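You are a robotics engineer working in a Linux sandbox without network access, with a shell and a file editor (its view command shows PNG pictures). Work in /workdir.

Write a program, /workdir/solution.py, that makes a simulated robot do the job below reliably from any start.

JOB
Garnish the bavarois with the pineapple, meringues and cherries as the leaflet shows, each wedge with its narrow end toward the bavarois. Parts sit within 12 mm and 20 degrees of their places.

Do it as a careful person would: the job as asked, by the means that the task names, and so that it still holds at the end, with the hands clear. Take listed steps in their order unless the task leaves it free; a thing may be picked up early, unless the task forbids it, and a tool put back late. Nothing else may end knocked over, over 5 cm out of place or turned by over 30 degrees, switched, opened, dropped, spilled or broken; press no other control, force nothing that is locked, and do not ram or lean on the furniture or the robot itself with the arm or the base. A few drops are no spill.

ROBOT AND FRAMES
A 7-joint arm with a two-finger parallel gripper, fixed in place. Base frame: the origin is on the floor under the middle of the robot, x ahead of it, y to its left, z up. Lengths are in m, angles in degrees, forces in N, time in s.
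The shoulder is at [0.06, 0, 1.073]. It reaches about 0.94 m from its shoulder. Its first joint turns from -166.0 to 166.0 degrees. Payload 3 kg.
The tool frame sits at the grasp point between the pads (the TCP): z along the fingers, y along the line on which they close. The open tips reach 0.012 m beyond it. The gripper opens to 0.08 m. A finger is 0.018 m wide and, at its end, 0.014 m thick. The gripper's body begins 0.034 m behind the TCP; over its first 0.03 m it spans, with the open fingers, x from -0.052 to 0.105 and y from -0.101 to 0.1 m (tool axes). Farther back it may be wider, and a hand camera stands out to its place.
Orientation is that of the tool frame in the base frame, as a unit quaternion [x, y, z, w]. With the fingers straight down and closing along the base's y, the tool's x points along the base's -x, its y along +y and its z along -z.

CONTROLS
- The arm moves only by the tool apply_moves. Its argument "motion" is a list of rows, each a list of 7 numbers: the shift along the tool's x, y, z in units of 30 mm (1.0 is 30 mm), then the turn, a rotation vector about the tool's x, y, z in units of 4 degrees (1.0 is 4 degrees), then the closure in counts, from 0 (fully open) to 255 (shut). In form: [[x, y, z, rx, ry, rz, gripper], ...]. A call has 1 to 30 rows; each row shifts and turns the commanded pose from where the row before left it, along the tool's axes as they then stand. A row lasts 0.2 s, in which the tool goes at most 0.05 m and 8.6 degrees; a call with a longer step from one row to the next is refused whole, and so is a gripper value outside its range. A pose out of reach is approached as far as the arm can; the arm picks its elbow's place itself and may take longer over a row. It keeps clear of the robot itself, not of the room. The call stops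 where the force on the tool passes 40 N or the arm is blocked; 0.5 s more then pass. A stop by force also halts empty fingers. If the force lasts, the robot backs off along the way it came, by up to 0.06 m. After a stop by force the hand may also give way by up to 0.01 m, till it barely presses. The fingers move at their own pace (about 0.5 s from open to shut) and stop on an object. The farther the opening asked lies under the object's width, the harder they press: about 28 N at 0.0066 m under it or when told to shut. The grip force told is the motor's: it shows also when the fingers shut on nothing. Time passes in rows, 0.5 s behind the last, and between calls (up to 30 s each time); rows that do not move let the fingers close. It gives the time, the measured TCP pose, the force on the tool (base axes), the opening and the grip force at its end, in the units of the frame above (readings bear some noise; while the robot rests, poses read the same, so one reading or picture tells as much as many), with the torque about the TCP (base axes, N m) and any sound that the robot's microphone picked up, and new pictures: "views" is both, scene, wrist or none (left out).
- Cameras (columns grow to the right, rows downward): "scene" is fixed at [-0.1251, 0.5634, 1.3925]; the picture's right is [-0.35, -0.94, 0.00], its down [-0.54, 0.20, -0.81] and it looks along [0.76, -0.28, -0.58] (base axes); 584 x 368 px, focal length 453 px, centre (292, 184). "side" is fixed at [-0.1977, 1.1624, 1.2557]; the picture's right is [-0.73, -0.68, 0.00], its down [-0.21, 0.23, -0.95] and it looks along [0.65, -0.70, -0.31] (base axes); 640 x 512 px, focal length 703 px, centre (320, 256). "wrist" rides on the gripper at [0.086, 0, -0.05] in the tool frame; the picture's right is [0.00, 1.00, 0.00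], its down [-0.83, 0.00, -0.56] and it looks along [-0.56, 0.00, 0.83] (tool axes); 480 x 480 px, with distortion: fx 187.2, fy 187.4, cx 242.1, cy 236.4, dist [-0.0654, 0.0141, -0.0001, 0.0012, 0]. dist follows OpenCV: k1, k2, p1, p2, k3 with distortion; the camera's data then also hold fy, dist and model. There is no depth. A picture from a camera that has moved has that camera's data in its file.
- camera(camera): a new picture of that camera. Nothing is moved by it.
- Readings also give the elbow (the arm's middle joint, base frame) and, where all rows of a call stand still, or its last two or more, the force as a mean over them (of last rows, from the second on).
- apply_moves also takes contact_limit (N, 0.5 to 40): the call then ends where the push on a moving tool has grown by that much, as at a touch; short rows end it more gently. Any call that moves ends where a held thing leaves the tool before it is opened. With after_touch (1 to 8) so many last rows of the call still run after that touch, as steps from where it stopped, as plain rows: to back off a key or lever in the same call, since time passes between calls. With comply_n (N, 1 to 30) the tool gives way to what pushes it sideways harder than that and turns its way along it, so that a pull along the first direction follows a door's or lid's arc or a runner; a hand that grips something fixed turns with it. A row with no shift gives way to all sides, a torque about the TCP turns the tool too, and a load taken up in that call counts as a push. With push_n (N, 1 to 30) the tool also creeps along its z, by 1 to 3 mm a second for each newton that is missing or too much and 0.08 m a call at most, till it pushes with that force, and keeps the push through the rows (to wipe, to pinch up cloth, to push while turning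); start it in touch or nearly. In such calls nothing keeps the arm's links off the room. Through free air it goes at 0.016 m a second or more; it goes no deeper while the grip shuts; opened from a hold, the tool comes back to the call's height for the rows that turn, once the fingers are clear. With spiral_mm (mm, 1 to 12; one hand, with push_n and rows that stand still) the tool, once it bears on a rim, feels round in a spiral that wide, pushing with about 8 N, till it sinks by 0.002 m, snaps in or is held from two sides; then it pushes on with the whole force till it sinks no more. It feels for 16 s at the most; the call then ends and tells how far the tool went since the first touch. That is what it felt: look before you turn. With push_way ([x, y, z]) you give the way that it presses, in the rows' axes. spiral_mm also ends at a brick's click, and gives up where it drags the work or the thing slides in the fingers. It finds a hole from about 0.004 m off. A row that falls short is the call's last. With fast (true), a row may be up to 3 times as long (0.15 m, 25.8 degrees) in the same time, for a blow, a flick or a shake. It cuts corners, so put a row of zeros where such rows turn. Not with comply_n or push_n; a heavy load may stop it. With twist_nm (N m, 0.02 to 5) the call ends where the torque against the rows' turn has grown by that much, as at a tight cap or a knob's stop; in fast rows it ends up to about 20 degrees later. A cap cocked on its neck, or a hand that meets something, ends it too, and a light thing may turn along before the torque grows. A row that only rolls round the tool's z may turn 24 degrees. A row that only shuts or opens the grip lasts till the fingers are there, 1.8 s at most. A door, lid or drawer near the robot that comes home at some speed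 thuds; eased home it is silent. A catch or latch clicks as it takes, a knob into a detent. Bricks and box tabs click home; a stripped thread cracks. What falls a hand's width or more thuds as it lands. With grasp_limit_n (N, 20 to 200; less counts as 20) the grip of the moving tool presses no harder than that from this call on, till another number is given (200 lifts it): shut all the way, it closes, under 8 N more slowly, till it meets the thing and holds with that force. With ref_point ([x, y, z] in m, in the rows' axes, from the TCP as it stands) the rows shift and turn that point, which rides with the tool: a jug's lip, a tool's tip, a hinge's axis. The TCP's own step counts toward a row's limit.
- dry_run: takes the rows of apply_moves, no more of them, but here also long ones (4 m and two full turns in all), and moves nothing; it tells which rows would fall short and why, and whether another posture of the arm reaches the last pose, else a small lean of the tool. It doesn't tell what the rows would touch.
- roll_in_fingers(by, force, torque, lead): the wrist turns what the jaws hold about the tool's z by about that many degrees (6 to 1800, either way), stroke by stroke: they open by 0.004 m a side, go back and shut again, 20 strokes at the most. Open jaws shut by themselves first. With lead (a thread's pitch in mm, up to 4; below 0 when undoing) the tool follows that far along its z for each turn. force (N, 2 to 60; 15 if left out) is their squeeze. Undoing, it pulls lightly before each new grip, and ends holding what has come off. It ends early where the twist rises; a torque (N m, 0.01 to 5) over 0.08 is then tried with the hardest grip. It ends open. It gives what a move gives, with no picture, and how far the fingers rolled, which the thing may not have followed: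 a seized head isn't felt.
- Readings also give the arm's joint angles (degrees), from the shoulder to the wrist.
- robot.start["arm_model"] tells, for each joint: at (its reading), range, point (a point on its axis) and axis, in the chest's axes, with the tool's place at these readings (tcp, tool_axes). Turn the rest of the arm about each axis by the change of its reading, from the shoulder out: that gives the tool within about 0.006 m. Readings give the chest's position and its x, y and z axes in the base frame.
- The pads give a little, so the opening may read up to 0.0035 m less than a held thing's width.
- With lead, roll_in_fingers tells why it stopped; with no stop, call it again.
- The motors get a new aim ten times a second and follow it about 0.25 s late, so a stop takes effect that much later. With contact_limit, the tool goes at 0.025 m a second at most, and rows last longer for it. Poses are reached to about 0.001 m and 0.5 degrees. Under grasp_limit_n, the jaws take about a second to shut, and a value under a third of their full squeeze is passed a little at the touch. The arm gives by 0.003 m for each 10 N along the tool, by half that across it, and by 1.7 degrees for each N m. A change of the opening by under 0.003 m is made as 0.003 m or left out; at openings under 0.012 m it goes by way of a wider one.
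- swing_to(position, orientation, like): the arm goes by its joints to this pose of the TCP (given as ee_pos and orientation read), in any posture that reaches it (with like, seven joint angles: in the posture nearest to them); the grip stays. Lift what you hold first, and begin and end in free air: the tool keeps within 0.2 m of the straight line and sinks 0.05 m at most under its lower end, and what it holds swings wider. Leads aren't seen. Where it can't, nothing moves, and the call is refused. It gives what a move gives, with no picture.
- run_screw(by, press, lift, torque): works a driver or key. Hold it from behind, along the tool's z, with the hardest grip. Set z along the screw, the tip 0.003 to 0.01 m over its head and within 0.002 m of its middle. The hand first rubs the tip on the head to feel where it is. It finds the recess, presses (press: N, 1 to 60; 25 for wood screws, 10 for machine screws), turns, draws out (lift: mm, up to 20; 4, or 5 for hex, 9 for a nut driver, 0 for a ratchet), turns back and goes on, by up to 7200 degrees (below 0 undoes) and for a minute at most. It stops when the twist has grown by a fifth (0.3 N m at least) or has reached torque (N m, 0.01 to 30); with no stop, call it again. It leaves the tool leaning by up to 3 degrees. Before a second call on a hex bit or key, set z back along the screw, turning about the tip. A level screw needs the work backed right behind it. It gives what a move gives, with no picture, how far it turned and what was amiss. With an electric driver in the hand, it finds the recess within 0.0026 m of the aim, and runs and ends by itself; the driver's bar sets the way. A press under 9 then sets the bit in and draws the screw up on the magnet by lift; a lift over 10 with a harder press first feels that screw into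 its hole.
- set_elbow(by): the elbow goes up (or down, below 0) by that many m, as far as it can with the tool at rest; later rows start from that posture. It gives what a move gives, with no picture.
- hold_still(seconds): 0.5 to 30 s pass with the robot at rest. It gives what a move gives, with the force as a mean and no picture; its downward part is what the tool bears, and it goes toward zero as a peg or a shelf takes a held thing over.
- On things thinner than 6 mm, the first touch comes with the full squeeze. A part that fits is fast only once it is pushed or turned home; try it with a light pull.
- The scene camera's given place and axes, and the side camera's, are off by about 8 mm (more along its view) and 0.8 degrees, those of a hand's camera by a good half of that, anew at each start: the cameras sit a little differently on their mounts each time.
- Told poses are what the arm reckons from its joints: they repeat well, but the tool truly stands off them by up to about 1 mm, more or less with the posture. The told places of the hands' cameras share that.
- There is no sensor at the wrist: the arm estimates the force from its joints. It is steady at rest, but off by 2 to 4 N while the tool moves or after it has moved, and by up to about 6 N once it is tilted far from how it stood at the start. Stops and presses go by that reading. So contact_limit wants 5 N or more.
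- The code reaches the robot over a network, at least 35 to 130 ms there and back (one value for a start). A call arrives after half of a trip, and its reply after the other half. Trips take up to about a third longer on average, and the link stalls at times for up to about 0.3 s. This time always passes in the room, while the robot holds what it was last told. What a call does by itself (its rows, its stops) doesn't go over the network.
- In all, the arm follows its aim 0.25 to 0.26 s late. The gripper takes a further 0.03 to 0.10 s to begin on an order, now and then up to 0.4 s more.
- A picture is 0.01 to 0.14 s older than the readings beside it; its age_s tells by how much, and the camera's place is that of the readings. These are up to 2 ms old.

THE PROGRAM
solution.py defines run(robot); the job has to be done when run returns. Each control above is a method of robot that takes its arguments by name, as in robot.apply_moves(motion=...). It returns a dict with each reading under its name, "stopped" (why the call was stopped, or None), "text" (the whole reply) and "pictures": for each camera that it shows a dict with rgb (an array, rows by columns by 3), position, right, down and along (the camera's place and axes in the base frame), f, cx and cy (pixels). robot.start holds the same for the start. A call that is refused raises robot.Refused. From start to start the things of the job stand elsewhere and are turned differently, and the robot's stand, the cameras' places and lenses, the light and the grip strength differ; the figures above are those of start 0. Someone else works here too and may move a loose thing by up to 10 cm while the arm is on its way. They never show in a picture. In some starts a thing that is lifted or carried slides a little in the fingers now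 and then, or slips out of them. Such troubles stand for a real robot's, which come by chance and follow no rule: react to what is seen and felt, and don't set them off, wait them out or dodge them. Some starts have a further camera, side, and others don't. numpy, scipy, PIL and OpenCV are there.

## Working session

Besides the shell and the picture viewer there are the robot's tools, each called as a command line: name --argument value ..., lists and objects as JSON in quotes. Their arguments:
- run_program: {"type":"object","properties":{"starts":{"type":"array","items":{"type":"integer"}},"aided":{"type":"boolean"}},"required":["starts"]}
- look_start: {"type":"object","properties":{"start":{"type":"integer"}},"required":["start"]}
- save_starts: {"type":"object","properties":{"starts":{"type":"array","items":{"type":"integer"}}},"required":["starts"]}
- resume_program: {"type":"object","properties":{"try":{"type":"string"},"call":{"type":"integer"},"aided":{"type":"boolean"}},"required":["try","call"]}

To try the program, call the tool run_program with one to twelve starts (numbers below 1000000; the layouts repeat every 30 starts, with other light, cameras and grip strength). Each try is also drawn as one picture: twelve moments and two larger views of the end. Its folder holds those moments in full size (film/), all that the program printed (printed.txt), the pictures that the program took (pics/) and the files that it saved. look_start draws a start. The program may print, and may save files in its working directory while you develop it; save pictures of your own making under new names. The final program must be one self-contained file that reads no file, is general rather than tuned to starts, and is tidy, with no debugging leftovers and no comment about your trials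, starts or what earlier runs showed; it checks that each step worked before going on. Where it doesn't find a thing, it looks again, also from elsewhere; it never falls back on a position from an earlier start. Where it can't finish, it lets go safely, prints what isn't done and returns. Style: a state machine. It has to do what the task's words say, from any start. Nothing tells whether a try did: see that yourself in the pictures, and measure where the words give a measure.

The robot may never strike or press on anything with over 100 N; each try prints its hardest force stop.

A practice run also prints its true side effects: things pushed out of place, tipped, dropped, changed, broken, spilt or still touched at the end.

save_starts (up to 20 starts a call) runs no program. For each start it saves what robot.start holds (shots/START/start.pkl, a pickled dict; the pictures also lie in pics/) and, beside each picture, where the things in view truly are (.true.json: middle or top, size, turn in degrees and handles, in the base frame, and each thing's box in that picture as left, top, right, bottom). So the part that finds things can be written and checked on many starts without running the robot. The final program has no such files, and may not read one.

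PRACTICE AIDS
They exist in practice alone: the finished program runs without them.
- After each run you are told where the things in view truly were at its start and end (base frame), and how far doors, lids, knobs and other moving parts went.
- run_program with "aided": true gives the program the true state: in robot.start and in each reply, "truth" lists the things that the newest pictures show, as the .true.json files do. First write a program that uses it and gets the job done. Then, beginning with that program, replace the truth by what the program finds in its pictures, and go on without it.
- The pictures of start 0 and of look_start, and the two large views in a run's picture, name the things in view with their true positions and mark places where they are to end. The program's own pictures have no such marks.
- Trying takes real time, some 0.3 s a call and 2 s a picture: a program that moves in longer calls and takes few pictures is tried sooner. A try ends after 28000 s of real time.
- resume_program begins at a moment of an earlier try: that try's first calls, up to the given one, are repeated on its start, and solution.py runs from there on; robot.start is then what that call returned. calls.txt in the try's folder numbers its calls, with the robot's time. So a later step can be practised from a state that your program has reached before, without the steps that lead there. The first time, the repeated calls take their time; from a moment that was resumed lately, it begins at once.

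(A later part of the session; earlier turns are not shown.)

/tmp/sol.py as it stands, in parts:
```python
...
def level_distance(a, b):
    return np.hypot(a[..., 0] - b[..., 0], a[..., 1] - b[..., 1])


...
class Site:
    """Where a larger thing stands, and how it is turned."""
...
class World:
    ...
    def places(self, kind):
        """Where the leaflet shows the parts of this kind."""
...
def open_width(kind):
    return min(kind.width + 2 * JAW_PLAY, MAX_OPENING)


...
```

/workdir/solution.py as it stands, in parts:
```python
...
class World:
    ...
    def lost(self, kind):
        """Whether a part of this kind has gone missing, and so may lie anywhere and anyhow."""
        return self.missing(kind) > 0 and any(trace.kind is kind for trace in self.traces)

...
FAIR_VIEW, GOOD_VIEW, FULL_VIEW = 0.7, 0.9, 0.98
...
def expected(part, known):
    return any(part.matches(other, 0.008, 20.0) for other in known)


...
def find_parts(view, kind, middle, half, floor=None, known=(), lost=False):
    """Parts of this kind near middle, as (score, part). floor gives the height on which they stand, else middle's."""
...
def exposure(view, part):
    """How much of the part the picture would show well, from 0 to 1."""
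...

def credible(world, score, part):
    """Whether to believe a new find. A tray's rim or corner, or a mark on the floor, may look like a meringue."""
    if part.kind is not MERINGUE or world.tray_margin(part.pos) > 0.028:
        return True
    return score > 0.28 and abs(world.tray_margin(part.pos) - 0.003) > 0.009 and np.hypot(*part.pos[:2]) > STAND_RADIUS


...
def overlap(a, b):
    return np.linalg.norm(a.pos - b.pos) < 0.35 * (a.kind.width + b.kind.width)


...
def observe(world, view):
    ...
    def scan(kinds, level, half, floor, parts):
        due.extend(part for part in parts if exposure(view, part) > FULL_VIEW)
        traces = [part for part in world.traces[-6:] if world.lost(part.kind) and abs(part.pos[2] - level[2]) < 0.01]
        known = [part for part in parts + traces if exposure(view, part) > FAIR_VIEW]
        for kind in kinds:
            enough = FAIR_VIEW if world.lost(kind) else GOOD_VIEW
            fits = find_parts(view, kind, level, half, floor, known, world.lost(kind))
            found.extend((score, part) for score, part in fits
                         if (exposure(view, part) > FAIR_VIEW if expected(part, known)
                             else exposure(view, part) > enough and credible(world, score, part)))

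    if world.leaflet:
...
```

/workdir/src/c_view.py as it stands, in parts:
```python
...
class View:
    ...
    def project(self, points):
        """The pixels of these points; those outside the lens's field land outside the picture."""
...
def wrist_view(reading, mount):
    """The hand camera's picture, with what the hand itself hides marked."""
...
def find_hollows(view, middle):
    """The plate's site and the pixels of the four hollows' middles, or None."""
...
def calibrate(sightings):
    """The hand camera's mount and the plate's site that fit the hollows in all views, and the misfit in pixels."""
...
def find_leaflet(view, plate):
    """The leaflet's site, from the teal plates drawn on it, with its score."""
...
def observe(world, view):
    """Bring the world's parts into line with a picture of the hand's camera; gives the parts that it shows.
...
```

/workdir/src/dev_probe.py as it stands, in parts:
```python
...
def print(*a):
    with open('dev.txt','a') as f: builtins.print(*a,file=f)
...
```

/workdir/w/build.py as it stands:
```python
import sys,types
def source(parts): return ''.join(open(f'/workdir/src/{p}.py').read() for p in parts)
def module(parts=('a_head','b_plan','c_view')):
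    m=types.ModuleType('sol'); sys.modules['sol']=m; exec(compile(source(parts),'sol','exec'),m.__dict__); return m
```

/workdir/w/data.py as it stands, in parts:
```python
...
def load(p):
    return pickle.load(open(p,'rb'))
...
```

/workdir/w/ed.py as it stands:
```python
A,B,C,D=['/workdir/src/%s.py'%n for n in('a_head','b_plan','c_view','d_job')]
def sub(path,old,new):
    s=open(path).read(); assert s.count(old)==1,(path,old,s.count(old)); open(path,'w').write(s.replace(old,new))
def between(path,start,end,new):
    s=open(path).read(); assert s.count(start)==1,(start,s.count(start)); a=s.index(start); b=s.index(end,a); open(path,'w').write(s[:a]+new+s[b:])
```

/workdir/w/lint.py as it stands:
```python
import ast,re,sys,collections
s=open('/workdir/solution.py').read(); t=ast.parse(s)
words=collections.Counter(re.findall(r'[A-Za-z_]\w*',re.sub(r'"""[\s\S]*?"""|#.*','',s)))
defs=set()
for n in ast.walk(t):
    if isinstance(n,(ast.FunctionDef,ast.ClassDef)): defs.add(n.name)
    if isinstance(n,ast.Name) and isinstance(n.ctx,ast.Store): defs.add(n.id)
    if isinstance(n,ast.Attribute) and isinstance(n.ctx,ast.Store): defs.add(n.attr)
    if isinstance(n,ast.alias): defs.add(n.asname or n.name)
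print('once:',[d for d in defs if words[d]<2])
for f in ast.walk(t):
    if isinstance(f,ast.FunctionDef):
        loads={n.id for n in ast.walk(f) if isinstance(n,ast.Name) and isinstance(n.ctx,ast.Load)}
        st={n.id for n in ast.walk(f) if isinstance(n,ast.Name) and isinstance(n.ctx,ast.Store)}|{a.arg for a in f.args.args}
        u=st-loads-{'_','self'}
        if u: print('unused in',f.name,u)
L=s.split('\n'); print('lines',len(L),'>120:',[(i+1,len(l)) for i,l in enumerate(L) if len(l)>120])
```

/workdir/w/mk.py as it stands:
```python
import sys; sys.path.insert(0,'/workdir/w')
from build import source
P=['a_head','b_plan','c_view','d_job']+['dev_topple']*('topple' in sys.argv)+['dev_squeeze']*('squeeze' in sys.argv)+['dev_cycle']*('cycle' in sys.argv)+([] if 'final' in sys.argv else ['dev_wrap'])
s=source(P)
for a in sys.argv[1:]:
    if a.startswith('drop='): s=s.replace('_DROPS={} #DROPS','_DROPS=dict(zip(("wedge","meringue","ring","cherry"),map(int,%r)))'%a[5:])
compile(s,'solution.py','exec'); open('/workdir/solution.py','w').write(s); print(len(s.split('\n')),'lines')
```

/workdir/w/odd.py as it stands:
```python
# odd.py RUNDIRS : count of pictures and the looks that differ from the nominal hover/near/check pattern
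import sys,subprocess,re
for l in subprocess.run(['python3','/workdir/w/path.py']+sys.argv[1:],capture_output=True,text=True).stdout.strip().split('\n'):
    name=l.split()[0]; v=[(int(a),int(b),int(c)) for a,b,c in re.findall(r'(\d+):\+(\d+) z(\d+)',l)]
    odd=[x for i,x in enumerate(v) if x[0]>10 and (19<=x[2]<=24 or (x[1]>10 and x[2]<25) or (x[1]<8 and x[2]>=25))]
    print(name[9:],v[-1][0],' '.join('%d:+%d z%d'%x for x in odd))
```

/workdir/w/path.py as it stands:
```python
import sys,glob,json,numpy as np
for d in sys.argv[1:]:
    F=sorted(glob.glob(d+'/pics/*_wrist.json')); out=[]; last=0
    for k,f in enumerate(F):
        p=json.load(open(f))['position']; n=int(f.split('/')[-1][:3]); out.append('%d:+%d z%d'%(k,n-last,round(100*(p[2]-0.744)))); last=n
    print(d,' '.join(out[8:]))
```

View /tmp/m.png

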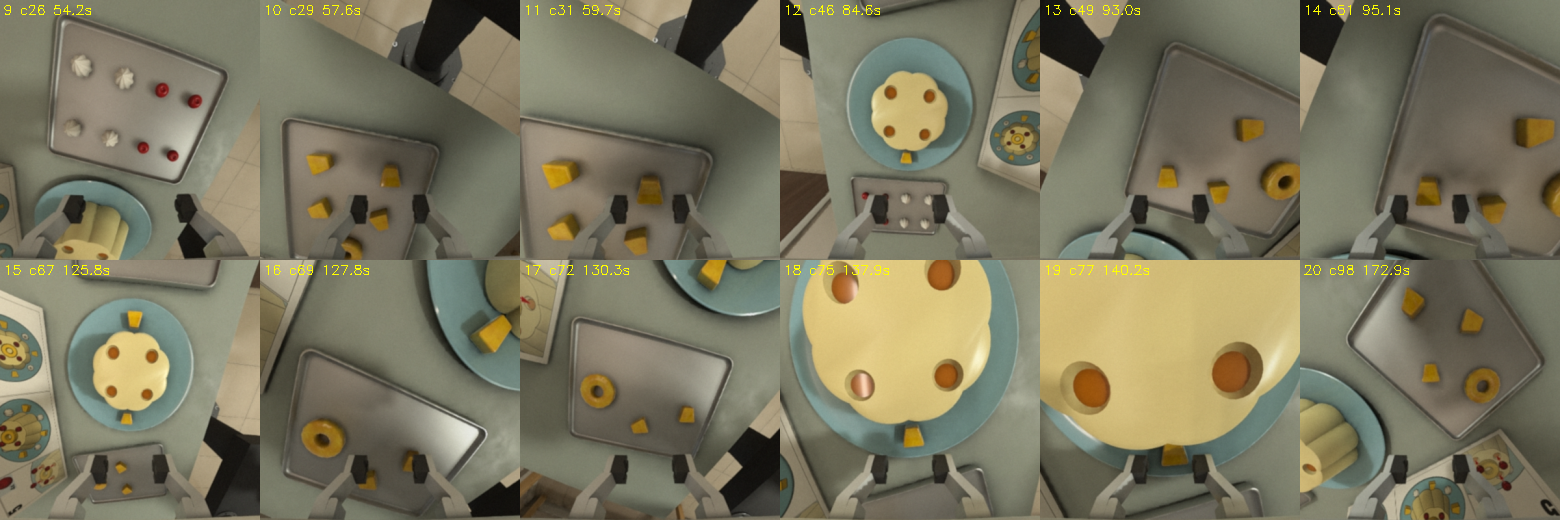

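```bash
cd /workdir && cp final_062.py solution.py && md5sum solution.py
```

```text
81e79eae3e188ecdce51715a5242d66c  solution.py
```

```bash
cd /workdir && cat runs/066_start530067/pics/046_wrist.json | head -c 700; echo; cat > w/replay.py <<'E'
import sys,glob,json,cv2,numpy as np
sys.path.insert(0,'/workdir'); import importlib; S=importlib.import_module(sys.argv[2] if len(sys.argv)>2 else 'final_062')
from scipy.spatial.transform import Rotation
F=sorted(glob.glob(sys.argv[1]+'/pics/*_wrist.png'))
M=np.column_stack([[0,1,0],[-0.83,0,-0.56],[-0.56,0,0.83]]).astype(float); M/=np.linalg.norm(M,axis=0)
def view(k,mount,opening):
    j=json.load(open(F[k][:-4]+'.json')); j['rgb']=cv2.imread(F[k])[...,::-1].copy(); j.setdefault('f',j.get('fx'))
    A=np.column_stack([j[a] for a in('right','down','along')])@M.T
    R=Rotation.from_matrix(A)
    return S.wrist_view({'pictures':{'wrist':j},'orientation':R.as_quat(),'opening':opening,'ee_pos':np.array(j['position'])-R.as_matrix()@S.CAMERA},mount)
def show(W,shown): return ' | '.join('%s%d,%d y%d%s'%('*'*any(p is q for q in shown),*(1000*p.pos[:2]),p.yaw,' FALLEN'*p.fallen) for p in W.parts if p.kind is S.WEDGE)
E
python3 - <<'E'
import sys; sys.argv=['x','/workdir/runs/066_start530067']
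exec(open('/workdir/w/replay.py').read())
W=S.World(); z=np.zeros(6); mid=np.array([0.315,0.568,0]); sg=[]
for k in range(1,7):
    v=view(k,z,0.08); h=S.find_hollows(v,mid) if v.position[2]<1.05 and S.level_distance(v.position,mid)<0.12 else None
    if h: sg.append((v,*h))
mount,W.plate,mis=S.calibrate(sg); print(len(sg),mis,W.plate)
W.leaflet=S.find_leaflet(view(1,mount,0.08),W.plate)[1]
W.trays=[S.Site(np.array([0.025,0.566,S.TRAY_Z]),15.0),S.Site(np.array([0.577,0.554,S.TRAY_Z]),1.0)]
O=S.open_width(S.WEDGE)
for k in range(7,20):
    if k in(12,15):
        v=view(k-1,mount,O); p=min([p for p in W.parts if p.kind is S.WEDGE],key=lambda p:np.linalg.norm(v.project(p.pos+0.008*S.UP)-[242,290])); W.parts.remove(p)
        W.parts.append(min(W.places(S.WEDGE),key=lambda q:S.level_distance(q.pos,np.array([0.413 if k==12 else 0.217,0.568,0]))))
    sh=S.observe(W,view(k,mount,0.08 if k<10 else O)); print(k,show(W,sh))
E
```

```text
{"position": [0.3134, 0.5703, 1.0152], "right": [-0.1001, 0.995, 0.0012], "down": [0.9396, 0.0941, 0.3291], "along": [0.3273, 0.0341, -0.9443], "f": 187.2, "cx": 242.1, "cy": 236.4, "fy": 187.4, "dist": [-0.0654, 0.0141, -0.0001, 0.0012, 0], "model": "radial", "age_s": 0.046}
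4 0.10208545131025915 Site(pos=array([0.31425009, 0.56890224, 0.        ]), yaw=np.float64(45.495846542688525))
7 *0,481 y117 | *68,575 y-138 | *-19,551 y-43 | *88,506 y37
8 0,481 y117 | 68,575 y-138 | -19,551 y-43 | 88,506 y37
9 0,481 y117 | 68,575 y-138 | -19,551 y-43 | 88,506 y37
10 *86,506 y35 | *-19,552 y-44 | *67,575 y-140 | *0,481 y117
11 *0,482 y115 | *85,506 y35 | *-19,552 y-49 | *67,575 y-138
12 *409,571 y1 | 85,506 y35 | -19,552 y-49 | 67,575 y-138
13 *87,506 y35 | *-19,551 y-45 | 409,571 y1 | 67,575 y-138
14 *86,506 y37 | *-19,551 y-45 | 409,571 y1 | 67,575 y-138
15 *216,568 y-178 | *411,571 y1 | -19,551 y-45 | 67,575 y-138
16 *219,568 y-176 | 411,571 y1 | -19,551 y-45
17 *-19,551 y-43 | *40,490 y-153 | *216,571 y-75 | 411,571 y1
18 -19,551 y-43 | 40,490 y-153 | 216,571 y-75 | 411,571 y1
19 -19,551 y-43 | 40,490 y-153 | 216,571 y-75 | 411,571 y1
```

```bash
cd /workdir && python3 - <<'E'
import sys; sys.path.insert(0,'/workdir/w')
from ed import *
sub(C,'''        for kind in kinds:
            enough = FAIR_VIEW if world.lost(kind) else GOOD_VIEW
            fits = find_parts(view, kind, level, half, floor, known, world.lost(kind))
            found.extend((score, part) for score, part in fits
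                         if (exposure(view, part) > FAIR_VIEW if expected(part, known)
                             else exposure(view, part) > enough and credible(world, score, part)))
''','''        for kind in kinds:
            fits = find_parts(view, kind, level, half, floor, known, world.lost(kind))
            found.extend((score, part) for score, part in fits
                         if (exposure(view, part) > FAIR_VIEW if expected(part, known)
                             else credible(world, view, score, part)))
''')
sub(C,'''def credible(world, score, part):
    """Whether to believe a new find. A tray's rim or corner, or a mark on the floor, may look like a meringue."""
    if part.kind''','''def credible(world, view, score, part):
    """Whether to believe a new find. A tray's rim or corner, or a mark on the floor, may look like a meringue."""
    sought = world.lost(part.kind) and not any(overlap(part, other) for other in world.parts)
    if exposure(view, part) <= (FAIR_VIEW if sought else GOOD_VIEW):
        return False
    if part.kind''')
E
python3 w/mk.py final && python3 w/lint.py && cp solution.py cand.py && for m in final_062 cand; do python3 - $m <<'E'
import sys; sys.argv=['x','/workdir/runs/066_start530067',sys.argv[1]]
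exec(open('/workdir/w/replay.py').read())
W=S.World(); z=np.zeros(6); mid=np.array([0.315,0.568,0]); sg=[]
for k in range(1,7):
    v=view(k,z,0.08); h=S.find_hollows(v,mid) if v.position[2]<1.05 and S.level_distance(v.position,mid)<0.12 else None
    if h: sg.append((v,*h))
mount,W.plate,mis=S.calibrate(sg)
W.leaflet=S.find_leaflet(view(1,mount,0.08),W.plate)[1]
W.trays=[S.Site(np.array([0.025,0.566,S.TRAY_Z]),15.0),S.Site(np.array([0.577,0.554,S.TRAY_Z]),1.0)]
O=S.open_width(S.WEDGE)
for k in range(7,18):
    if k in(12,15):
        v=view(k-1,mount,O); p=min([p for p in W.parts if p.kind is S.WEDGE],key=lambda p:np.linalg.norm(v.project(p.pos+0.008*S.UP)-[242,290])); W.parts.remove(p)
        W.parts.append(min(W.places(S.WEDGE),key=lambda q:S.level_distance(q.pos,np.array([0.413 if k==12 else 0.217,0.568,0]))))
    v=view(k,mount,0.08 if k<10 else O); sh=S.observe(W,v)
print(k,show(W,sh),[round(float(S.exposure(view(17,mount,O),p)),2) for p in W.parts if p.kind is S.WEDGE])
E
done
```

```text
1462 lines
once: ['search', 'inspect', 'approach', 'recover', 'choose', 'finish', 'align', 'find_trays', 'carry', 'measure_plate', 'grasp']
lines 1462 >120: []
17 *-19,551 y-43 | *40,490 y-153 | *216,571 y-75 | 411,571 y1 [1.0, 1.0, 0.74, 0.0]
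17 *-19,551 y-43 | *40,490 y-153 | 219,568 y-176 | 411,571 y1 [1.0, 1.0, 0.7, 0.0]
```

```bash
cd /workdir && rm -rf src_bak_068 && cp -r src src_bak_068 && cp solution.py final_068.py && md5sum solution.py && python3 -c "
print([ s%30 for s in [101007,202022,303011,404033,505014,606016,707028,808039,909021,111118,212136,313149]])"
```

```text
573297183515b27012f81048fbfff224  solution.py
[27, 2, 11, 23, 24, 16, 18, 19, 21, 28, 6, 9]
```

run_program --starts '[101007,202022,303011,404033,505014,606016,707028,808039,909021,111118,212136,313149]'

```text
start 101007: the program ran to its end; ended at 473 s after 290 calls; force stops 0; side effects: none; picture: runs/068_start101007/film.png
truly, at the start (base frame, m): pineapple ring middle [0.005, 0.638, 0.751], turned 15.0 degrees; pineapple wedge middle [0.088, 0.505, 0.752], turned 35.0 degrees; meringue middle [0.621, 0.642, 0.757], turned 1.0 degrees; cocktail cherry middle [0.623, 0.523, 0.753], turned 1.0 degrees; pineapple wedge middle [0.001, 0.482, 0.752], turned 115.0 degrees; meringue middle [0.531, 0.64, 0.757], turned 1.0 degrees; cocktail cherry middle [0.533, 0.521, 0.753], turned 1.0 degrees; pineapple wedge middle [0.069, 0.574, 0.752], turned -140.0 degrees; meringue middle [0.622, 0.58, 0.757], turned 1.0 degrees; cocktail cherry middle [0.623, 0.47, 0.753], turned 1.0 degrees; pineapple wedge middle [-0.018, 0.551, 0.752], turned -45.0 degrees; meringue middle [0.532, 0.578, 0.757], turned 1.0 degrees; cocktail cherry middle [0.533, 0.468, 0.753], turned 1.0 degrees; bavarois middle [0.315, 0.568, 0.779], turned 0.0 degrees
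truly, at the end (base frame, m): pineapple ring middle [0.316, 0.569, 0.825], turned -15.0 degrees; pineapple wedge middle [0.216, 0.567, 0.756], turned 178.0 degrees; meringue middle [0.383, 0.499, 0.761], turned 91.0 degrees; cocktail cherry middle [0.345, 0.597, 0.822], turned -14.0 degrees; pineapple wedge middle [0.414, 0.566, 0.756], turned 0.0 degrees; meringue middle [0.246, 0.499, 0.761], turned -29.0 degrees; cocktail cherry middle [0.285, 0.538, 0.822], turned -24.0 degrees; pineapple wedge middle [0.316, 0.664, 0.756], turned 90.0 degrees; meringue middle [0.247, 0.635, 0.761], turned -81.0 degrees; cocktail cherry middle [0.344, 0.538, 0.823], turned 54.0 degrees; pineapple wedge middle [0.315, 0.469, 0.756], turned -92.0 degrees; meringue middle [0.385, 0.635, 0.761], turned -91.0 degrees; cocktail cherry middle [0.285, 0.597, 0.822], turned 66.0 degrees; bavarois middle [0.315, 0.568, 0.779], turned 0.0 degrees; baking tray middle [0.577, 0.556, 0.746], turned 1.0 degrees; leaflet middle [0.21, 0.837, 0.873], turned 2.0 degrees
The bavarois is garnished.

start 202022: the program ran to its end; ended at 487 s after 285 calls; force stops 0; side effects: none; picture: runs/068_start202022/film.png
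truly, at the start (base frame, m): pineapple ring middle [0.338, 0.486, 0.751], turned -66.0 degrees; pineapple wedge middle [0.218, 0.385, 0.752], turned -46.0 degrees; meringue middle [0.803, 0.035, 0.757], turned -46.0 degrees; cocktail cherry middle [0.718, -0.047, 0.753], turned -46.0 degrees; pineapple wedge middle [0.182, 0.467, 0.752], turned 34.0 degrees; meringue middle [0.741, 0.1, 0.757], turned -46.0 degrees; cocktail cherry middle [0.655, 0.017, 0.753], turned -46.0 degrees; pineapple wedge middle [0.284, 0.413, 0.752], turned 139.0 degrees; meringue middle [0.759, -0.008, 0.757], turned -46.0 degrees; cocktail cherry middle [0.679, -0.084, 0.753], turned -46.0 degrees; pineapple wedge middle [0.248, 0.496, 0.752], turned -126.0 degrees; meringue middle [0.696, 0.057, 0.757], turned -46.0 degrees; cocktail cherry middle [0.617, -0.02, 0.753], turned -46.0 degrees; bavarois middle [0.518, 0.214, 0.779], turned -45.0 degrees; baking tray middle [0.269, 0.456, 0.746], turned -66.0 degrees; leaflet middle [0.616, 0.546, 0.873], turned -55.0 degrees
truly, at the end (base frame, m): pineapple ring middle [0.519, 0.214, 0.825], turned -65.0 degrees; pineapple wedge middle [0.45, 0.145, 0.756], turned -135.0 degrees; meringue middle [0.421, 0.214, 0.761], turned 67.0 degrees; cocktail cherry middle [0.518, 0.172, 0.822], turned 29.0 degrees; pineapple wedge middle [0.449, 0.282, 0.756], turned 135.0 degrees; meringue middle [0.618, 0.214, 0.761], turned -91.0 degrees; cocktail cherry middle [0.477, 0.213, 0.822], turned -70.0 degrees; pineapple wedge middle [0.588, 0.145, 0.756], turned -44.0 degrees; meringue middle [0.518, 0.312, 0.761], turned -1.0 degrees; cocktail cherry middle [0.519, 0.256, 0.822], turned 15.0 degrees; pineapple wedge middle [0.588, 0.284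, 0.756], turned 45.0 degrees; meringue middle [0.518, 0.115, 0.761], turned -143.0 degrees; cocktail cherry middle [0.56, 0.214, 0.822], turned -75.0 degrees; bavarois middle [0.518, 0.214, 0.779], turned -45.0 degrees; baking tray middle [0.711, 0.009, 0.746], turned -46.0 degrees; leaflet middle [0.616, 0.546, 0.873], turned -55.0 degrees
The bavarois is garnished.

start 303011: the program ran to its end; ended at 449 s after 288 calls; force stops 0; side effects: none; picture: runs/068_start303011/film.png
truly, at the start (base frame, m): pineapple ring middle [0.381, 0.537, 0.751], turned -33.0 degrees; pineapple wedge middle [0.337, 0.387, 0.752], turned -13.0 degrees; meringue middle [0.838, 0.095, 0.757], turned -41.0 degrees; cocktail cherry middle [0.761, 0.004, 0.753], turned -41.0 degrees; pineapple wedge middle [0.262, 0.436, 0.752], turned 67.0 degrees; meringue middle [0.77, 0.153, 0.757], turned -41.0 degrees; cocktail cherry middle [0.692, 0.063, 0.753], turned -41.0 degrees; pineapple wedge middle [0.376, 0.447, 0.752], turned 172.0 degrees; meringue middle [0.798, 0.047, 0.757], turned -41.0 degrees; cocktail cherry middle [0.726, -0.036, 0.753], turned -41.0 degrees; pineapple wedge middle [0.301, 0.496, 0.752], turned -93.0 degrees; meringue middle [0.729, 0.106, 0.757], turned -41.0 degrees; cocktail cherry middle [0.658, 0.023, 0.753], turned -41.0 degrees; bavarois middle [0.554, 0.249, 0.779], turned -45.0 degrees; baking tray middle [0.749, 0.059, 0.746], turned -41.0 degrees
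truly, at the end (base frame, m): pineapple ring middle [0.553, 0.249, 0.825], turned -63.0 degrees; pineapple wedge middle [0.623, 0.181, 0.756], turned -45.0 degrees; meringue middle [0.556, 0.15, 0.761], turned 19.0 degrees; cocktail cherry middle [0.512, 0.25, 0.822], turned -63.0 degrees; pineapple wedge middle [0.486, 0.318, 0.756], turned 134.0 degrees; meringue middle [0.554, 0.346, 0.761], turned -25.0 degrees; cocktail cherry middle [0.554, 0.291, 0.822], turned 27.0 degrees; pineapple wedge middle [0.624, 0.319, 0.756], turned 44.0 degrees; meringue middle [0.458, 0.25, 0.761], turned 49.0 degrees; cocktail cherry middle [0.596, 0.25, 0.822], turned -78.0 degrees; pineapple wedge middle [0.485, 0.181, 0.756], turned -134.0 degrees; meringue middle [0.651, 0.249, 0.761], turned -86.0 degrees; cocktail cherry middle [0.554, 0.207, 0.822], turned 15.0 degrees; bavarois middle [0.554, 0.249, 0.779], turned -45.0 degrees; leaflet middle [0.669, 0.584, 0.873], turned -50.0 degrees; baking tray middle [0.34, 0.474, 0.746], turned -33.0 degrees
The bavarois is garnished.

start 404033: the program ran to its end; ended at 485 s after 298 calls; force stops 0; side effects: none; picture: runs/068_start404033/film.png
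truly, at the start (base frame, m): pineapple ring middle [0.417, 0.47, 0.751], turned -36.0 degrees; pineapple wedge middle [0.365, 0.322, 0.752], turned -16.0 degrees; meringue middle [0.874, 0.061, 0.757], turned -35.0 degrees; cocktail cherry middle [0.806, -0.037, 0.753], turned -35.0 degrees; pineapple wedge middle [0.292, 0.375, 0.752], turned 64.0 degrees; meringue middle [0.8, 0.112, 0.757], turned -35.0 degrees; cocktail cherry middle [0.732, 0.014, 0.753], turned -35.0 degrees; pineapple wedge middle [0.407, 0.38, 0.752], turned 169.0 degrees; meringue middle [0.839, 0.01, 0.757], turned -35.0 degrees; cocktail cherry middle [0.776, -0.081, 0.753], turned -35.0 degrees; pineapple wedge middle [0.335, 0.433, 0.752], turned -96.0 degrees; meringue middle [0.765, 0.061, 0.757], turned -35.0 degrees; cocktail cherry middle [0.702, -0.03, 0.753], turned -35.0 degrees
truly, at the end (base frame, m): pineapple ring middle [0.589, 0.213, 0.825], turned -66.0 degrees; pineapple wedge middle [0.658, 0.144, 0.756], turned -48.0 degrees; meringue middle [0.588, 0.115, 0.761], turned 17.0 degrees; cocktail cherry middle [0.588, 0.173, 0.822], turned 41.0 degrees; pineapple wedge middle [0.519, 0.283, 0.756], turned 135.0 degrees; meringue middle [0.49, 0.214, 0.761], turned 63.0 degrees; cocktail cherry middle [0.547, 0.214, 0.822], turned -57.0 degrees; pineapple wedge middle [0.657, 0.281, 0.756], turned 45.0 degrees; meringue middle [0.687, 0.213, 0.761], turned -141.0 degrees; cocktail cherry middle [0.589, 0.255, 0.822], turned 17.0 degrees; pineapple wedge middle [0.52, 0.145, 0.756], turned -134.0 degrees; meringue middle [0.588, 0.311, 0.761], turned -43.0 degrees; cocktail cherry middle [0.631, 0.213, 0.822], turned -73.0 degrees; bavarois middle [0.589, 0.214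, 0.779], turned -45.0 degrees; baking tray middle [0.789, 0.016, 0.746], turned -35.0 degrees; baking tray middle [0.373, 0.409, 0.746], turned -36.0 degrees
The bavarois is garnished.

start 505014: the program ran to its end; ended at 454 s after 279 calls; force stops 0; side effects: none; picture: runs/068_start505014/film.png
truly, at the start (base frame, m): pineapple ring middle [0.427, 0.495, 0.751], turned -36.0 degrees; pineapple wedge middle [0.375, 0.347, 0.752], turned -16.0 degrees; meringue middle [0.885, 0.059, 0.757], turned -36.0 degrees; cocktail cherry middle [0.815, -0.037, 0.753], turned -36.0 degrees; pineapple wedge middle [0.302, 0.401, 0.752], turned 64.0 degrees; meringue middle [0.813, 0.112, 0.757], turned -36.0 degrees; cocktail cherry middle [0.742, 0.016, 0.753], turned -36.0 degrees; pineapple wedge middle [0.417, 0.405, 0.752], turned 169.0 degrees; meringue middle [0.848, 0.009, 0.757], turned -36.0 degrees; cocktail cherry middle [0.783, -0.08, 0.753], turned -36.0 degrees; pineapple wedge middle [0.345, 0.459, 0.752], turned -96.0 degrees; meringue middle [0.776, 0.062, 0.757], turned -36.0 degrees; cocktail cherry middle [0.711, -0.026, 0.753], turned -36.0 degrees; bavarois middle [0.589, 0.214, 0.779], turned -45.0 degrees; baking tray middle [0.383, 0.434, 0.746], turned -36.0 degrees; leaflet middle [0.64, 0.644, 0.873], turned -29.0 degrees
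truly, at the end (base frame, m): pineapple ring middle [0.591, 0.214, 0.825], turned -66.0 degrees; pineapple wedge middle [0.519, 0.283, 0.756], turned 136.0 degrees; meringue middle [0.589, 0.114, 0.761], turned 23.0 degrees; cocktail cherry middle [0.589, 0.171, 0.822], turned 39.0 degrees; pineapple wedge middle [0.657, 0.283, 0.756], turned 45.0 degrees; meringue middle [0.49, 0.212, 0.761], turned 62.0 degrees; cocktail cherry middle [0.589, 0.257, 0.822], turned 31.0 degrees; pineapple wedge middle [0.659, 0.145, 0.756], turned -45.0 degrees; meringue middle [0.687, 0.214, 0.761], turned 145.0 degrees; cocktail cherry middle [0.631, 0.213, 0.822], turned -81.0 degrees; pineapple wedge middle [0.524, 0.145, 0.756], turned -136.0 degrees; meringue middle [0.589, 0.312, 0.761], turned -36.0 degrees; cocktail cherry middle [0.547, 0.213, 0.822], turned -74.0 degrees; bavarois middle [0.589, 0.214, 0.779], turned -45.0 degrees; baking tray middle [0.799, 0.017, 0.746], turned -36.0 degrees; baking tray middle [0.383, 0.434, 0.746], turned -36.0 degrees
The bavarois is garnished.

start 606016: the program ran to its end; ended at 466 s after 288 calls; force stops 0; side effects: none; picture: runs/068_start606016/film.png
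truly, at the start (base frame, m): pineapple ring middle [0.451, 0.596, 0.751], turned -40.0 degrees; pineapple wedge middle [0.388, 0.453, 0.752], turned -20.0 degrees; meringue middle [0.917, 0.141, 0.757], turned -55.0 degrees; cocktail cherry middle [0.819, 0.073, 0.753], turned -55.0 degrees; pineapple wedge middle [0.32, 0.511, 0.752], turned 60.0 degrees; meringue middle [0.865, 0.215, 0.757], turned -55.0 degrees; cocktail cherry middle [0.768, 0.147, 0.753], turned -55.0 degrees; pineapple wedge middle [0.435, 0.508, 0.752], turned 165.0 degrees; meringue middle [0.866, 0.105, 0.757], turned -55.0 degrees; cocktail cherry middle [0.776, 0.042, 0.753], turned -55.0 degrees; pineapple wedge middle [0.366, 0.566, 0.752], turned -100.0 degrees; meringue middle [0.815, 0.179, 0.757], turned -55.0 degrees; cocktail cherry middle [0.724, 0.116, 0.753], turned -55.0 degrees; baking tray middle [0.402, 0.539, 0.746], turned -40.0 degrees
truly, at the end (base frame, m): pineapple ring middle [0.625, 0.319, 0.825], turned -62.0 degrees; pineapple wedge middle [0.694, 0.39, 0.756], turned 44.0 degrees; meringue middle [0.625, 0.222, 0.761], turned 27.0 degrees; cocktail cherry middle [0.666, 0.321, 0.822], turned -85.0 degrees; pineapple wedge middle [0.556, 0.39, 0.756], turned 136.0 degrees; meringue middle [0.625, 0.418, 0.761], turned -153.0 degrees; cocktail cherry middle [0.582, 0.32, 0.822], turned -85.0 degrees; pineapple wedge middle [0.694, 0.252, 0.756], turned -47.0 degrees; meringue middle [0.527, 0.32, 0.761], turned -48.0 degrees; cocktail cherry middle [0.625, 0.361, 0.822], turned 12.0 degrees; pineapple wedge middle [0.555, 0.252, 0.756], turned -134.0 degrees; meringue middle [0.722, 0.32, 0.761], turned 132.0 degrees; cocktail cherry middle [0.625,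 0.279, 0.822], turned 5.0 degrees; bavarois middle [0.624, 0.32, 0.779], turned -45.0 degrees; baking tray middle [0.822, 0.129, 0.746], turned -55.0 degrees; baking tray middle [0.402, 0.539, 0.746], turned -40.0 degrees
The bavarois is garnished.

start 707028: the program ran to its end; ended at 465 s after 278 calls; force stops 0; side effects: none; picture: runs/068_start707028/film.png
truly, at the start (base frame, m): pineapple ring middle [0.429, 0.483, 0.751], turned -30.0 degrees; pineapple wedge middle [0.393, 0.33, 0.752], turned -10.0 degrees; meringue middle [0.892, 0.041, 0.757], turned -20.0 degrees; cocktail cherry middle [0.852, -0.071, 0.753], turned -20.0 degrees; pineapple wedge middle [0.315, 0.375, 0.752], turned 70.0 degrees; meringue middle [0.808, 0.071, 0.757], turned -20.0 degrees; cocktail cherry middle [0.767, -0.041, 0.753], turned -20.0 degrees; pineapple wedge middle [0.429, 0.393, 0.752], turned 175.0 degrees; meringue middle [0.871, -0.018, 0.757], turned -20.0 degrees; cocktail cherry middle [0.834, -0.121, 0.753], turned -20.0 degrees; pineapple wedge middle [0.351, 0.438, 0.752], turned -90.0 degrees; meringue middle [0.787, 0.013, 0.757], turned -20.0 degrees; cocktail cherry middle [0.749, -0.09, 0.753], turned -20.0 degrees; bavarois middle [0.589, 0.214, 0.779], turned -45.0 degrees
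truly, at the end (base frame, m): pineapple ring middle [0.588, 0.213, 0.825], turned -45.0 degrees; pineapple wedge middle [0.52, 0.282, 0.756], turned 134.0 degrees; meringue middle [0.589, 0.115, 0.761], turned 25.0 degrees; cocktail cherry middle [0.632, 0.214, 0.822], turned -36.0 degrees; pineapple wedge middle [0.659, 0.145, 0.756], turned -46.0 degrees; meringue middle [0.687, 0.216, 0.761], turned -109.0 degrees; cocktail cherry middle [0.547, 0.213, 0.822], turned -49.0 degrees; pineapple wedge middle [0.659, 0.283, 0.756], turned 45.0 degrees; meringue middle [0.589, 0.313, 0.761], turned -88.0 degrees; cocktail cherry middle [0.588, 0.256, 0.822], turned 17.0 degrees; pineapple wedge middle [0.522, 0.144, 0.756], turned -133.0 degrees; meringue middle [0.491, 0.213, 0.761], turned 93.0 degrees; cocktail cherry middle [0.589, 0.172, 0.822], turned 17.0 degrees; bavarois middle [0.589, 0.214, 0.779], turned -45.0 degrees; leaflet middle [0.674, 0.515, 0.873], turned -47.0 degrees; baking tray middle [0.821, -0.024, 0.746], turned -20.0 degrees
The bavarois is garnished.

start 808039: the program ran to its end; ended at 493 s after 293 calls; force stops 0; side effects: none; picture: runs/068_start808039/film.png
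truly, at the start (base frame, m): pineapple ring middle [-0.001, 0.616, 0.751], turned 1.0 degrees; pineapple wedge middle [0.046, 0.467, 0.752], turned 21.0 degrees; meringue middle [0.612, 0.592, 0.757], turned 6.0 degrees; cocktail cherry middle [0.623, 0.474, 0.753], turned 6.0 degrees; pineapple wedge middle [-0.044, 0.465, 0.752], turned 101.0 degrees; meringue middle [0.522, 0.583, 0.757], turned 6.0 degrees; cocktail cherry middle [0.534, 0.465, 0.753], turned 6.0 degrees; pineapple wedge middle [0.045, 0.539, 0.752], turned -154.0 degrees; meringue middle [0.618, 0.531, 0.757], turned 6.0 degrees; cocktail cherry middle [0.629, 0.421, 0.753], turned 6.0 degrees; pineapple wedge middle [-0.045, 0.537, 0.752], turned -59.0 degrees; meringue middle [0.528, 0.522, 0.757], turned 6.0 degrees; cocktail cherry middle [0.539, 0.412, 0.753], turned 6.0 degrees; baking tray middle [0.0, 0.541, 0.746], turned 1.0 degrees; bavarois middle [0.315, 0.518, 0.779], turned 0.0 degrees
truly, at the end (base frame, m): pineapple ring middle [0.314, 0.517, 0.825], turned -28.0 degrees; pineapple wedge middle [0.315, 0.617, 0.756], turned 91.0 degrees; meringue middle [0.388, 0.448, 0.761], turned 66.0 degrees; cocktail cherry middle [0.286, 0.548, 0.822], turned 83.0 degrees; pineapple wedge middle [0.411, 0.519, 0.756], turned 1.0 degrees; meringue middle [0.248, 0.45, 0.761], turned 111.0 degrees; cocktail cherry middle [0.344, 0.548, 0.822], turned -17.0 degrees; pineapple wedge middle [0.218, 0.518, 0.756], turned 177.0 degrees; meringue middle [0.382, 0.587, 0.761], turned -92.0 degrees; cocktail cherry middle [0.284, 0.488, 0.822], turned -31.0 degrees; pineapple wedge middle [0.315, 0.42, 0.756], turned -88.0 degrees; meringue middle [0.246, 0.587, 0.761], turned 43.0 degrees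; cocktail cherry middle [0.346, 0.488, 0.822], turned 60.0 degrees; bavarois middle [0.315, 0.518, 0.779], turned 0.0 degrees; baking tray middle [0.0, 0.541, 0.746], turned 1.0 degrees; leaflet middle [0.145, 0.849, 0.873], turned -14.0 degrees
The bavarois is garnished.

start 909021: the program ran to its end; ended at 461 s after 287 calls; force stops 0; side effects: none; picture: runs/068_start909021/film.png
truly, at the start (base frame, m): pineapple ring middle [-0.012, 0.629, 0.751], turned -19.0 degrees; pineapple wedge middle [-0.019, 0.473, 0.752], turned 1.0 degrees; meringue middle [0.63, 0.652, 0.757], turned 8.0 degrees; cocktail cherry middle [0.647, 0.534, 0.753], turned 8.0 degrees; pineapple wedge middle [-0.104, 0.503, 0.752], turned 81.0 degrees; meringue middle [0.541, 0.639, 0.757], turned 8.0 degrees; cocktail cherry middle [0.558, 0.521, 0.753], turned 8.0 degrees; pineapple wedge middle [0.005, 0.541, 0.752], turned -174.0 degrees; meringue middle [0.639, 0.591, 0.757], turned 8.0 degrees; cocktail cherry middle [0.655, 0.482, 0.753], turned 8.0 degrees; pineapple wedge middle [-0.08, 0.571, 0.752], turned -79.0 degrees; meringue middle [0.55, 0.578, 0.757], turned 8.0 degrees; cocktail cherry middle [0.566, 0.469, 0.753], turned 8.0 degrees; bavarois middle [0.315, 0.568, 0.779], turned 0.0 degrees
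truly, at the end (base frame, m): pineapple ring middle [0.316, 0.568, 0.825], turned -34.0 degrees; pineapple wedge middle [0.316, 0.472, 0.756], turned -88.0 degrees; meringue middle [0.246, 0.639, 0.761], turned -89.0 degrees; cocktail cherry middle [0.285, 0.597, 0.822], turned 84.0 degrees; pineapple wedge middle [0.413, 0.569, 0.756], turned -1.0 degrees; meringue middle [0.385, 0.5, 0.761], turned 68.0 degrees; cocktail cherry middle [0.286, 0.538, 0.822], turned -11.0 degrees; pineapple wedge middle [0.217, 0.567, 0.756], turned -180.0 degrees; meringue middle [0.247, 0.499, 0.761], turned 9.0 degrees; cocktail cherry middle [0.346, 0.538, 0.822], turned 60.0 degrees; pineapple wedge middle [0.317, 0.665, 0.756], turned 91.0 degrees; meringue middle [0.386, 0.639, 0.761], turned -89.0 degrees; cocktail cherry middle [0.346, 0.598, 0.822], turned -30.0 degrees; bavarois middle [0.315, 0.568, 0.779], turned 0.0 degrees; leaflet middle [0.119, 0.896, 0.873], turned 4.0 degrees; baking tray middle [-0.037, 0.559, 0.746], turned -19.0 degrees
The bavarois is garnished.

start 111118: the program ran to its end; ended at 457 s after 276 calls; force stops 0; side effects: none; picture: runs/068_start111118/film.png
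truly, at the start (base frame, m): pineapple ring middle [0.549, 0.051, 0.751], turned -85.0 degrees; pineapple wedge middle [0.403, -0.007, 0.752], turned -65.0 degrees; meringue middle [0.557, -0.598, 0.757], turned -77.0 degrees; cocktail cherry middle [0.441, -0.625, 0.753], turned -77.0 degrees; pineapple wedge middle [0.395, 0.083, 0.752], turned 15.0 degrees; meringue middle [0.536, -0.51, 0.757], turned -77.0 degrees; cocktail cherry middle [0.42, -0.538, 0.753], turned -77.0 degrees; pineapple wedge middle [0.475, 0.0, 0.752], turned 120.0 degrees; meringue middle [0.497, -0.612, 0.757], turned -77.0 degrees; cocktail cherry middle [0.39, -0.638, 0.753], turned -77.0 degrees; pineapple wedge middle [0.467, 0.089, 0.752], turned -145.0 degrees; meringue middle [0.476, -0.525, 0.757], turned -77.0 degrees; cocktail cherry middle [0.369, -0.55, 0.753], turned -77.0 degrees; leaflet middle [0.765, -0.041, 0.873], turned -88.0 degrees; baking tray middle [0.474, 0.045, 0.746], turned -85.0 degrees; bavarois middle [0.468, -0.265, 0.779], turned -90.0 degrees
truly, at the end (base frame, m): pineapple ring middle [0.467, -0.265, 0.825], turned -123.0 degrees; pineapple wedge middle [0.468, -0.168, 0.756], turned 89.0 degrees; meringue middle [0.536, -0.197, 0.761], turned 117.0 degrees; cocktail cherry middle [0.497, -0.295, 0.822], turned -90.0 degrees; pineapple wedge middle [0.469, -0.363, 0.756], turned -94.0 degrees; meringue middle [0.399, -0.334, 0.761], turned 134.0 degrees; cocktail cherry middle [0.438, -0.235, 0.822], turned -90.0 degrees; pineapple wedge middle [0.566, -0.265, 0.756], turned -1.0 degrees; meringue middle [0.397, -0.196, 0.761], turned 6.0 degrees; cocktail cherry middle [0.438, -0.295, 0.822], turned -25.0 degrees; pineapple wedge middle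 [0.372, -0.266, 0.756], turned 179.0 degrees; meringue middle [0.537, -0.334, 0.761], turned -91.0 degrees; cocktail cherry middle [0.497, -0.236, 0.822], turned -30.0 degrees; bavarois middle [0.468, -0.265, 0.779], turned -90.0 degrees; leaflet middle [0.765, -0.041, 0.873], turned -88.0 degrees; baking tray middle [0.474, 0.045, 0.746], turned -85.0 degrees
The bavarois is garnished.

start 212136: the program ran to its end; ended at 474 s after 301 calls; force stops 0; side effects: none; picture: runs/068_start212136/film.png
truly, at the start (base frame, m): pineapple ring middle [0.681, 0.058, 0.751], turned -82.0 degrees; pineapple wedge middle [0.539, -0.006, 0.752], turned -62.0 degrees; meringue middle [0.684, -0.577, 0.757], turned -89.0 degrees; cocktail cherry middle [0.565, -0.58, 0.753], turned -89.0 degrees; pineapple wedge middle [0.527, 0.083, 0.752], turned 18.0 degrees; meringue middle [0.682, -0.487, 0.757], turned -89.0 degrees; cocktail cherry middle [0.563, -0.49, 0.753], turned -89.0 degrees; pineapple wedge middle [0.61, 0.003, 0.752], turned 123.0 degrees; meringue middle [0.622, -0.579, 0.757], turned -89.0 degrees; cocktail cherry middle [0.512, -0.581, 0.753], turned -89.0 degrees; pineapple wedge middle [0.598, 0.092, 0.752], turned -142.0 degrees; meringue middle [0.62, -0.489, 0.757], turned -89.0 degrees; cocktail cherry middle [0.51, -0.491, 0.753], turned -89.0 degrees; baking tray middle [0.607, 0.048, 0.746], turned -82.0 degrees; bavarois middle [0.618, -0.265, 0.779], turned -90.0 degrees
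truly, at the end (base frame, m): pineapple ring middle [0.618, -0.264, 0.825], turned -113.0 degrees; pineapple wedge middle [0.717, -0.264, 0.756], turned 2.0 degrees; meringue middle [0.688, -0.195, 0.761], turned 175.0 degrees; cocktail cherry middle [0.648, -0.294, 0.822], turned -103.0 degrees; pineapple wedge middle [0.619, -0.361, 0.756], turned -89.0 degrees; meringue middle [0.551, -0.335, 0.761], turned -28.0 degrees; cocktail cherry middle [0.648, -0.235, 0.822], turned -21.0 degrees; pineapple wedge middle [0.617, -0.168, 0.756], turned 90.0 degrees; meringue middle [0.55, -0.198, 0.761], turned -80.0 degrees; cocktail cherry middle [0.589, -0.295, 0.822], turned -28.0 degrees; pineapple wedge middle [0.521, -0.266, 0.756], turned -179.0 degrees; meringue middle [0.687, -0.332, 0.761], turned -171.0 degrees; cocktail cherry middle [0.587, -0.235, 0.822], turned -119.0 degrees; bavarois middle [0.618, -0.265, 0.779], turned -90.0 degrees; baking tray middle [0.598, -0.534, 0.746], turned -89.0 degrees; leaflet middle [0.942, -0.098, 0.873], turned -71.0 degrees
The bavarois is garnished.

start 313149: the program ran to its end; ended at 494 s after 294 calls; force stops 0; side effects: none; picture: runs/068_start313149/film.png
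truly, at the start (base frame, m): pineapple ring middle [0.451, 0.527, 0.751], turned -62.0 degrees; pineapple wedge middle [0.339, 0.418, 0.752], turned -42.0 degrees; meringue middle [0.9, 0.074, 0.757], turned -42.0 degrees; cocktail cherry middle [0.82, -0.014, 0.753], turned -42.0 degrees; pineapple wedge middle [0.297, 0.497, 0.752], turned 38.0 degrees; meringue middle [0.834, 0.134, 0.757], turned -42.0 degrees; cocktail cherry middle [0.754, 0.046, 0.753], turned -42.0 degrees; pineapple wedge middle [0.403, 0.451, 0.752], turned 143.0 degrees; meringue middle [0.858, 0.028, 0.757], turned -42.0 degrees; cocktail cherry middle [0.784, -0.054, 0.753], turned -42.0 degrees; pineapple wedge middle [0.361, 0.531, 0.752], turned -122.0 degrees; meringue middle [0.792, 0.088, 0.757], turned -42.0 degrees; cocktail cherry middle [0.718, 0.007, 0.753], turned -42.0 degrees; bavarois middle [0.624, 0.25, 0.779], turned -45.0 degrees
truly, at the end (base frame, m): pineapple ring middle [0.624, 0.249, 0.825], turned -62.0 degrees; pineapple wedge middle [0.553, 0.179, 0.756], turned -137.0 degrees; meringue middle [0.624, 0.152, 0.761], turned 48.0 degrees; cocktail cherry middle [0.666, 0.249, 0.822], turned -57.0 degrees; pineapple wedge middle [0.692, 0.178, 0.756], turned -44.0 degrees; meringue middle [0.721, 0.249, 0.761], turned 122.0 degrees; cocktail cherry middle [0.624, 0.207, 0.822], turned 24.0 degrees; pineapple wedge middle [0.555, 0.317, 0.756], turned 134.0 degrees; meringue middle [0.527, 0.25, 0.761], turned -36.0 degrees; cocktail cherry middle [0.583, 0.249, 0.822], turned -80.0 degrees; pineapple wedge middle [0.691, 0.317, 0.756], turned 42.0 degrees; meringue middle [0.625, 0.348, 0.761], turned -43.0 degrees; cocktail cherry middle [0.624, 0.292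, 0.822], turned 10.0 degrees; bavarois middle [0.624, 0.25, 0.779], turned -45.0 degrees; baking tray middle [0.81, 0.041, 0.746], turned -42.0 degrees; leaflet middle [0.735, 0.558, 0.873], turned -44.0 degrees
The bavarois is garnished.
```

```bash
cd /workdir && md5sum solution.py final_068.py && ls -d runs/068* && python3 w/odd.py runs/068* ; sed -n 1,60p w/meas.py
```

```text
573297183515b27012f81048fbfff224  solution.py
573297183515b27012f81048fbfff224  final_068.py
runs/068_start101007
runs/068_start111118
runs/068_start202022
runs/068_start212136
runs/068_start303011
runs/068_start313149
runs/068_start404033
runs/068_start505014
runs/068_start606016
runs/068_start707028
runs/068_start808039
runs/068_start909021
start101007 48 
start111118 48 
start202022 50 11:+2 z20
start212136 48 
start303011 48 
start313149 48 
start404033 50 11:+2 z20
start505014 48 
start606016 50 14:+3 z20
start707028 48 
start808039 50 14:+3 z20
start909021 48 
# line: start | bavarois x y yaw | ring x y | 4 x (wedge x y yaw, meringue x y, cherry x y)   in mm / degrees
import sys,numpy as np
for l in sys.stdin:
    if not l.strip(): continue
    v=[float(x) for x in l.replace('|',' ').split()]; s=int(v[0]); b=np.array(v[1:3]); yaw=v[3]; ring=np.array(v[4:6]); g=np.array(v[6:]).reshape(4,7)
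    u=lambda a:np.array([np.cos(np.radians(a)),np.sin(np.radians(a))])
    def fit(P,r,a0):
        E=np.array([[np.linalg.norm(p-b-r*u(a0+90*k)) for k in range(4)] for p in P]); k=E.argmin(1); assert len(set(k))==4
        return E.min(1).max(),a0+90*k
    ew,a=fit(g[:,0:2],98,yaw); em,_=fit(g[:,3:5],98,yaw+45); ec,_=fit(g[:,5:7],42,yaw+45)
    print(s,'worst mm: wedge %.1f meringue %.1f cherry %.1f ring %.1f | wedge turn %.0f deg'%(ew,em,ec,np.linalg.norm(ring-b),np.abs((g[:,2]-a+180)%360-180).max()))
```

```bash
cd /workdir && wc -l solution.py && grep -n -i -E "truth|open\(|pickle|imwrite|savez|start [0-9]|debug|TODO" solution.py | head -20; python3 -c "import ast;ast.parse(open('solution.py').read());print('ok')"; for d in runs/068*; do echo "== $d"; ls $d | tr '\n' ' '; echo; cat $d/printed.txt | tail -5; done
```

```text
1461 solution.py
ok
== runs/068_start101007
calls.txt film film.png pics printed.txt solution.py 
The bavarois is garnished.
== runs/068_start111118
calls.txt film film.png pics printed.txt solution.py 
The bavarois is garnished.
== runs/068_start202022
calls.txt film film.png pics printed.txt solution.py 
The bavarois is garnished.
== runs/068_start212136
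calls.txt film film.png pics printed.txt solution.py 
The bavarois is garnished.
== runs/068_start303011
calls.txt film film.png pics printed.txt solution.py 
The bavarois is garnished.
== runs/068_start313149
calls.txt film film.png pics printed.txt solution.py 
The bavarois is garnished.
== runs/068_start404033
calls.txt film film.png pics printed.txt solution.py 
The bavarois is garnished.
== runs/068_start505014
calls.txt film film.png pics printed.txt solution.py 
The bavarois is garnished.
== runs/068_start606016
calls.txt film film.png pics printed.txt solution.py 
The bavarois is garnished.
== runs/068_start707028
calls.txt film film.png pics printed.txt solution.py 
The bavarois is garnished.
== runs/068_start808039
calls.txt film film.png pics printed.txt solution.py 
The bavarois is garnished.
== runs/068_start909021
calls.txt film film.png pics printed.txt solution.py 
The bavarois is garnished.
```

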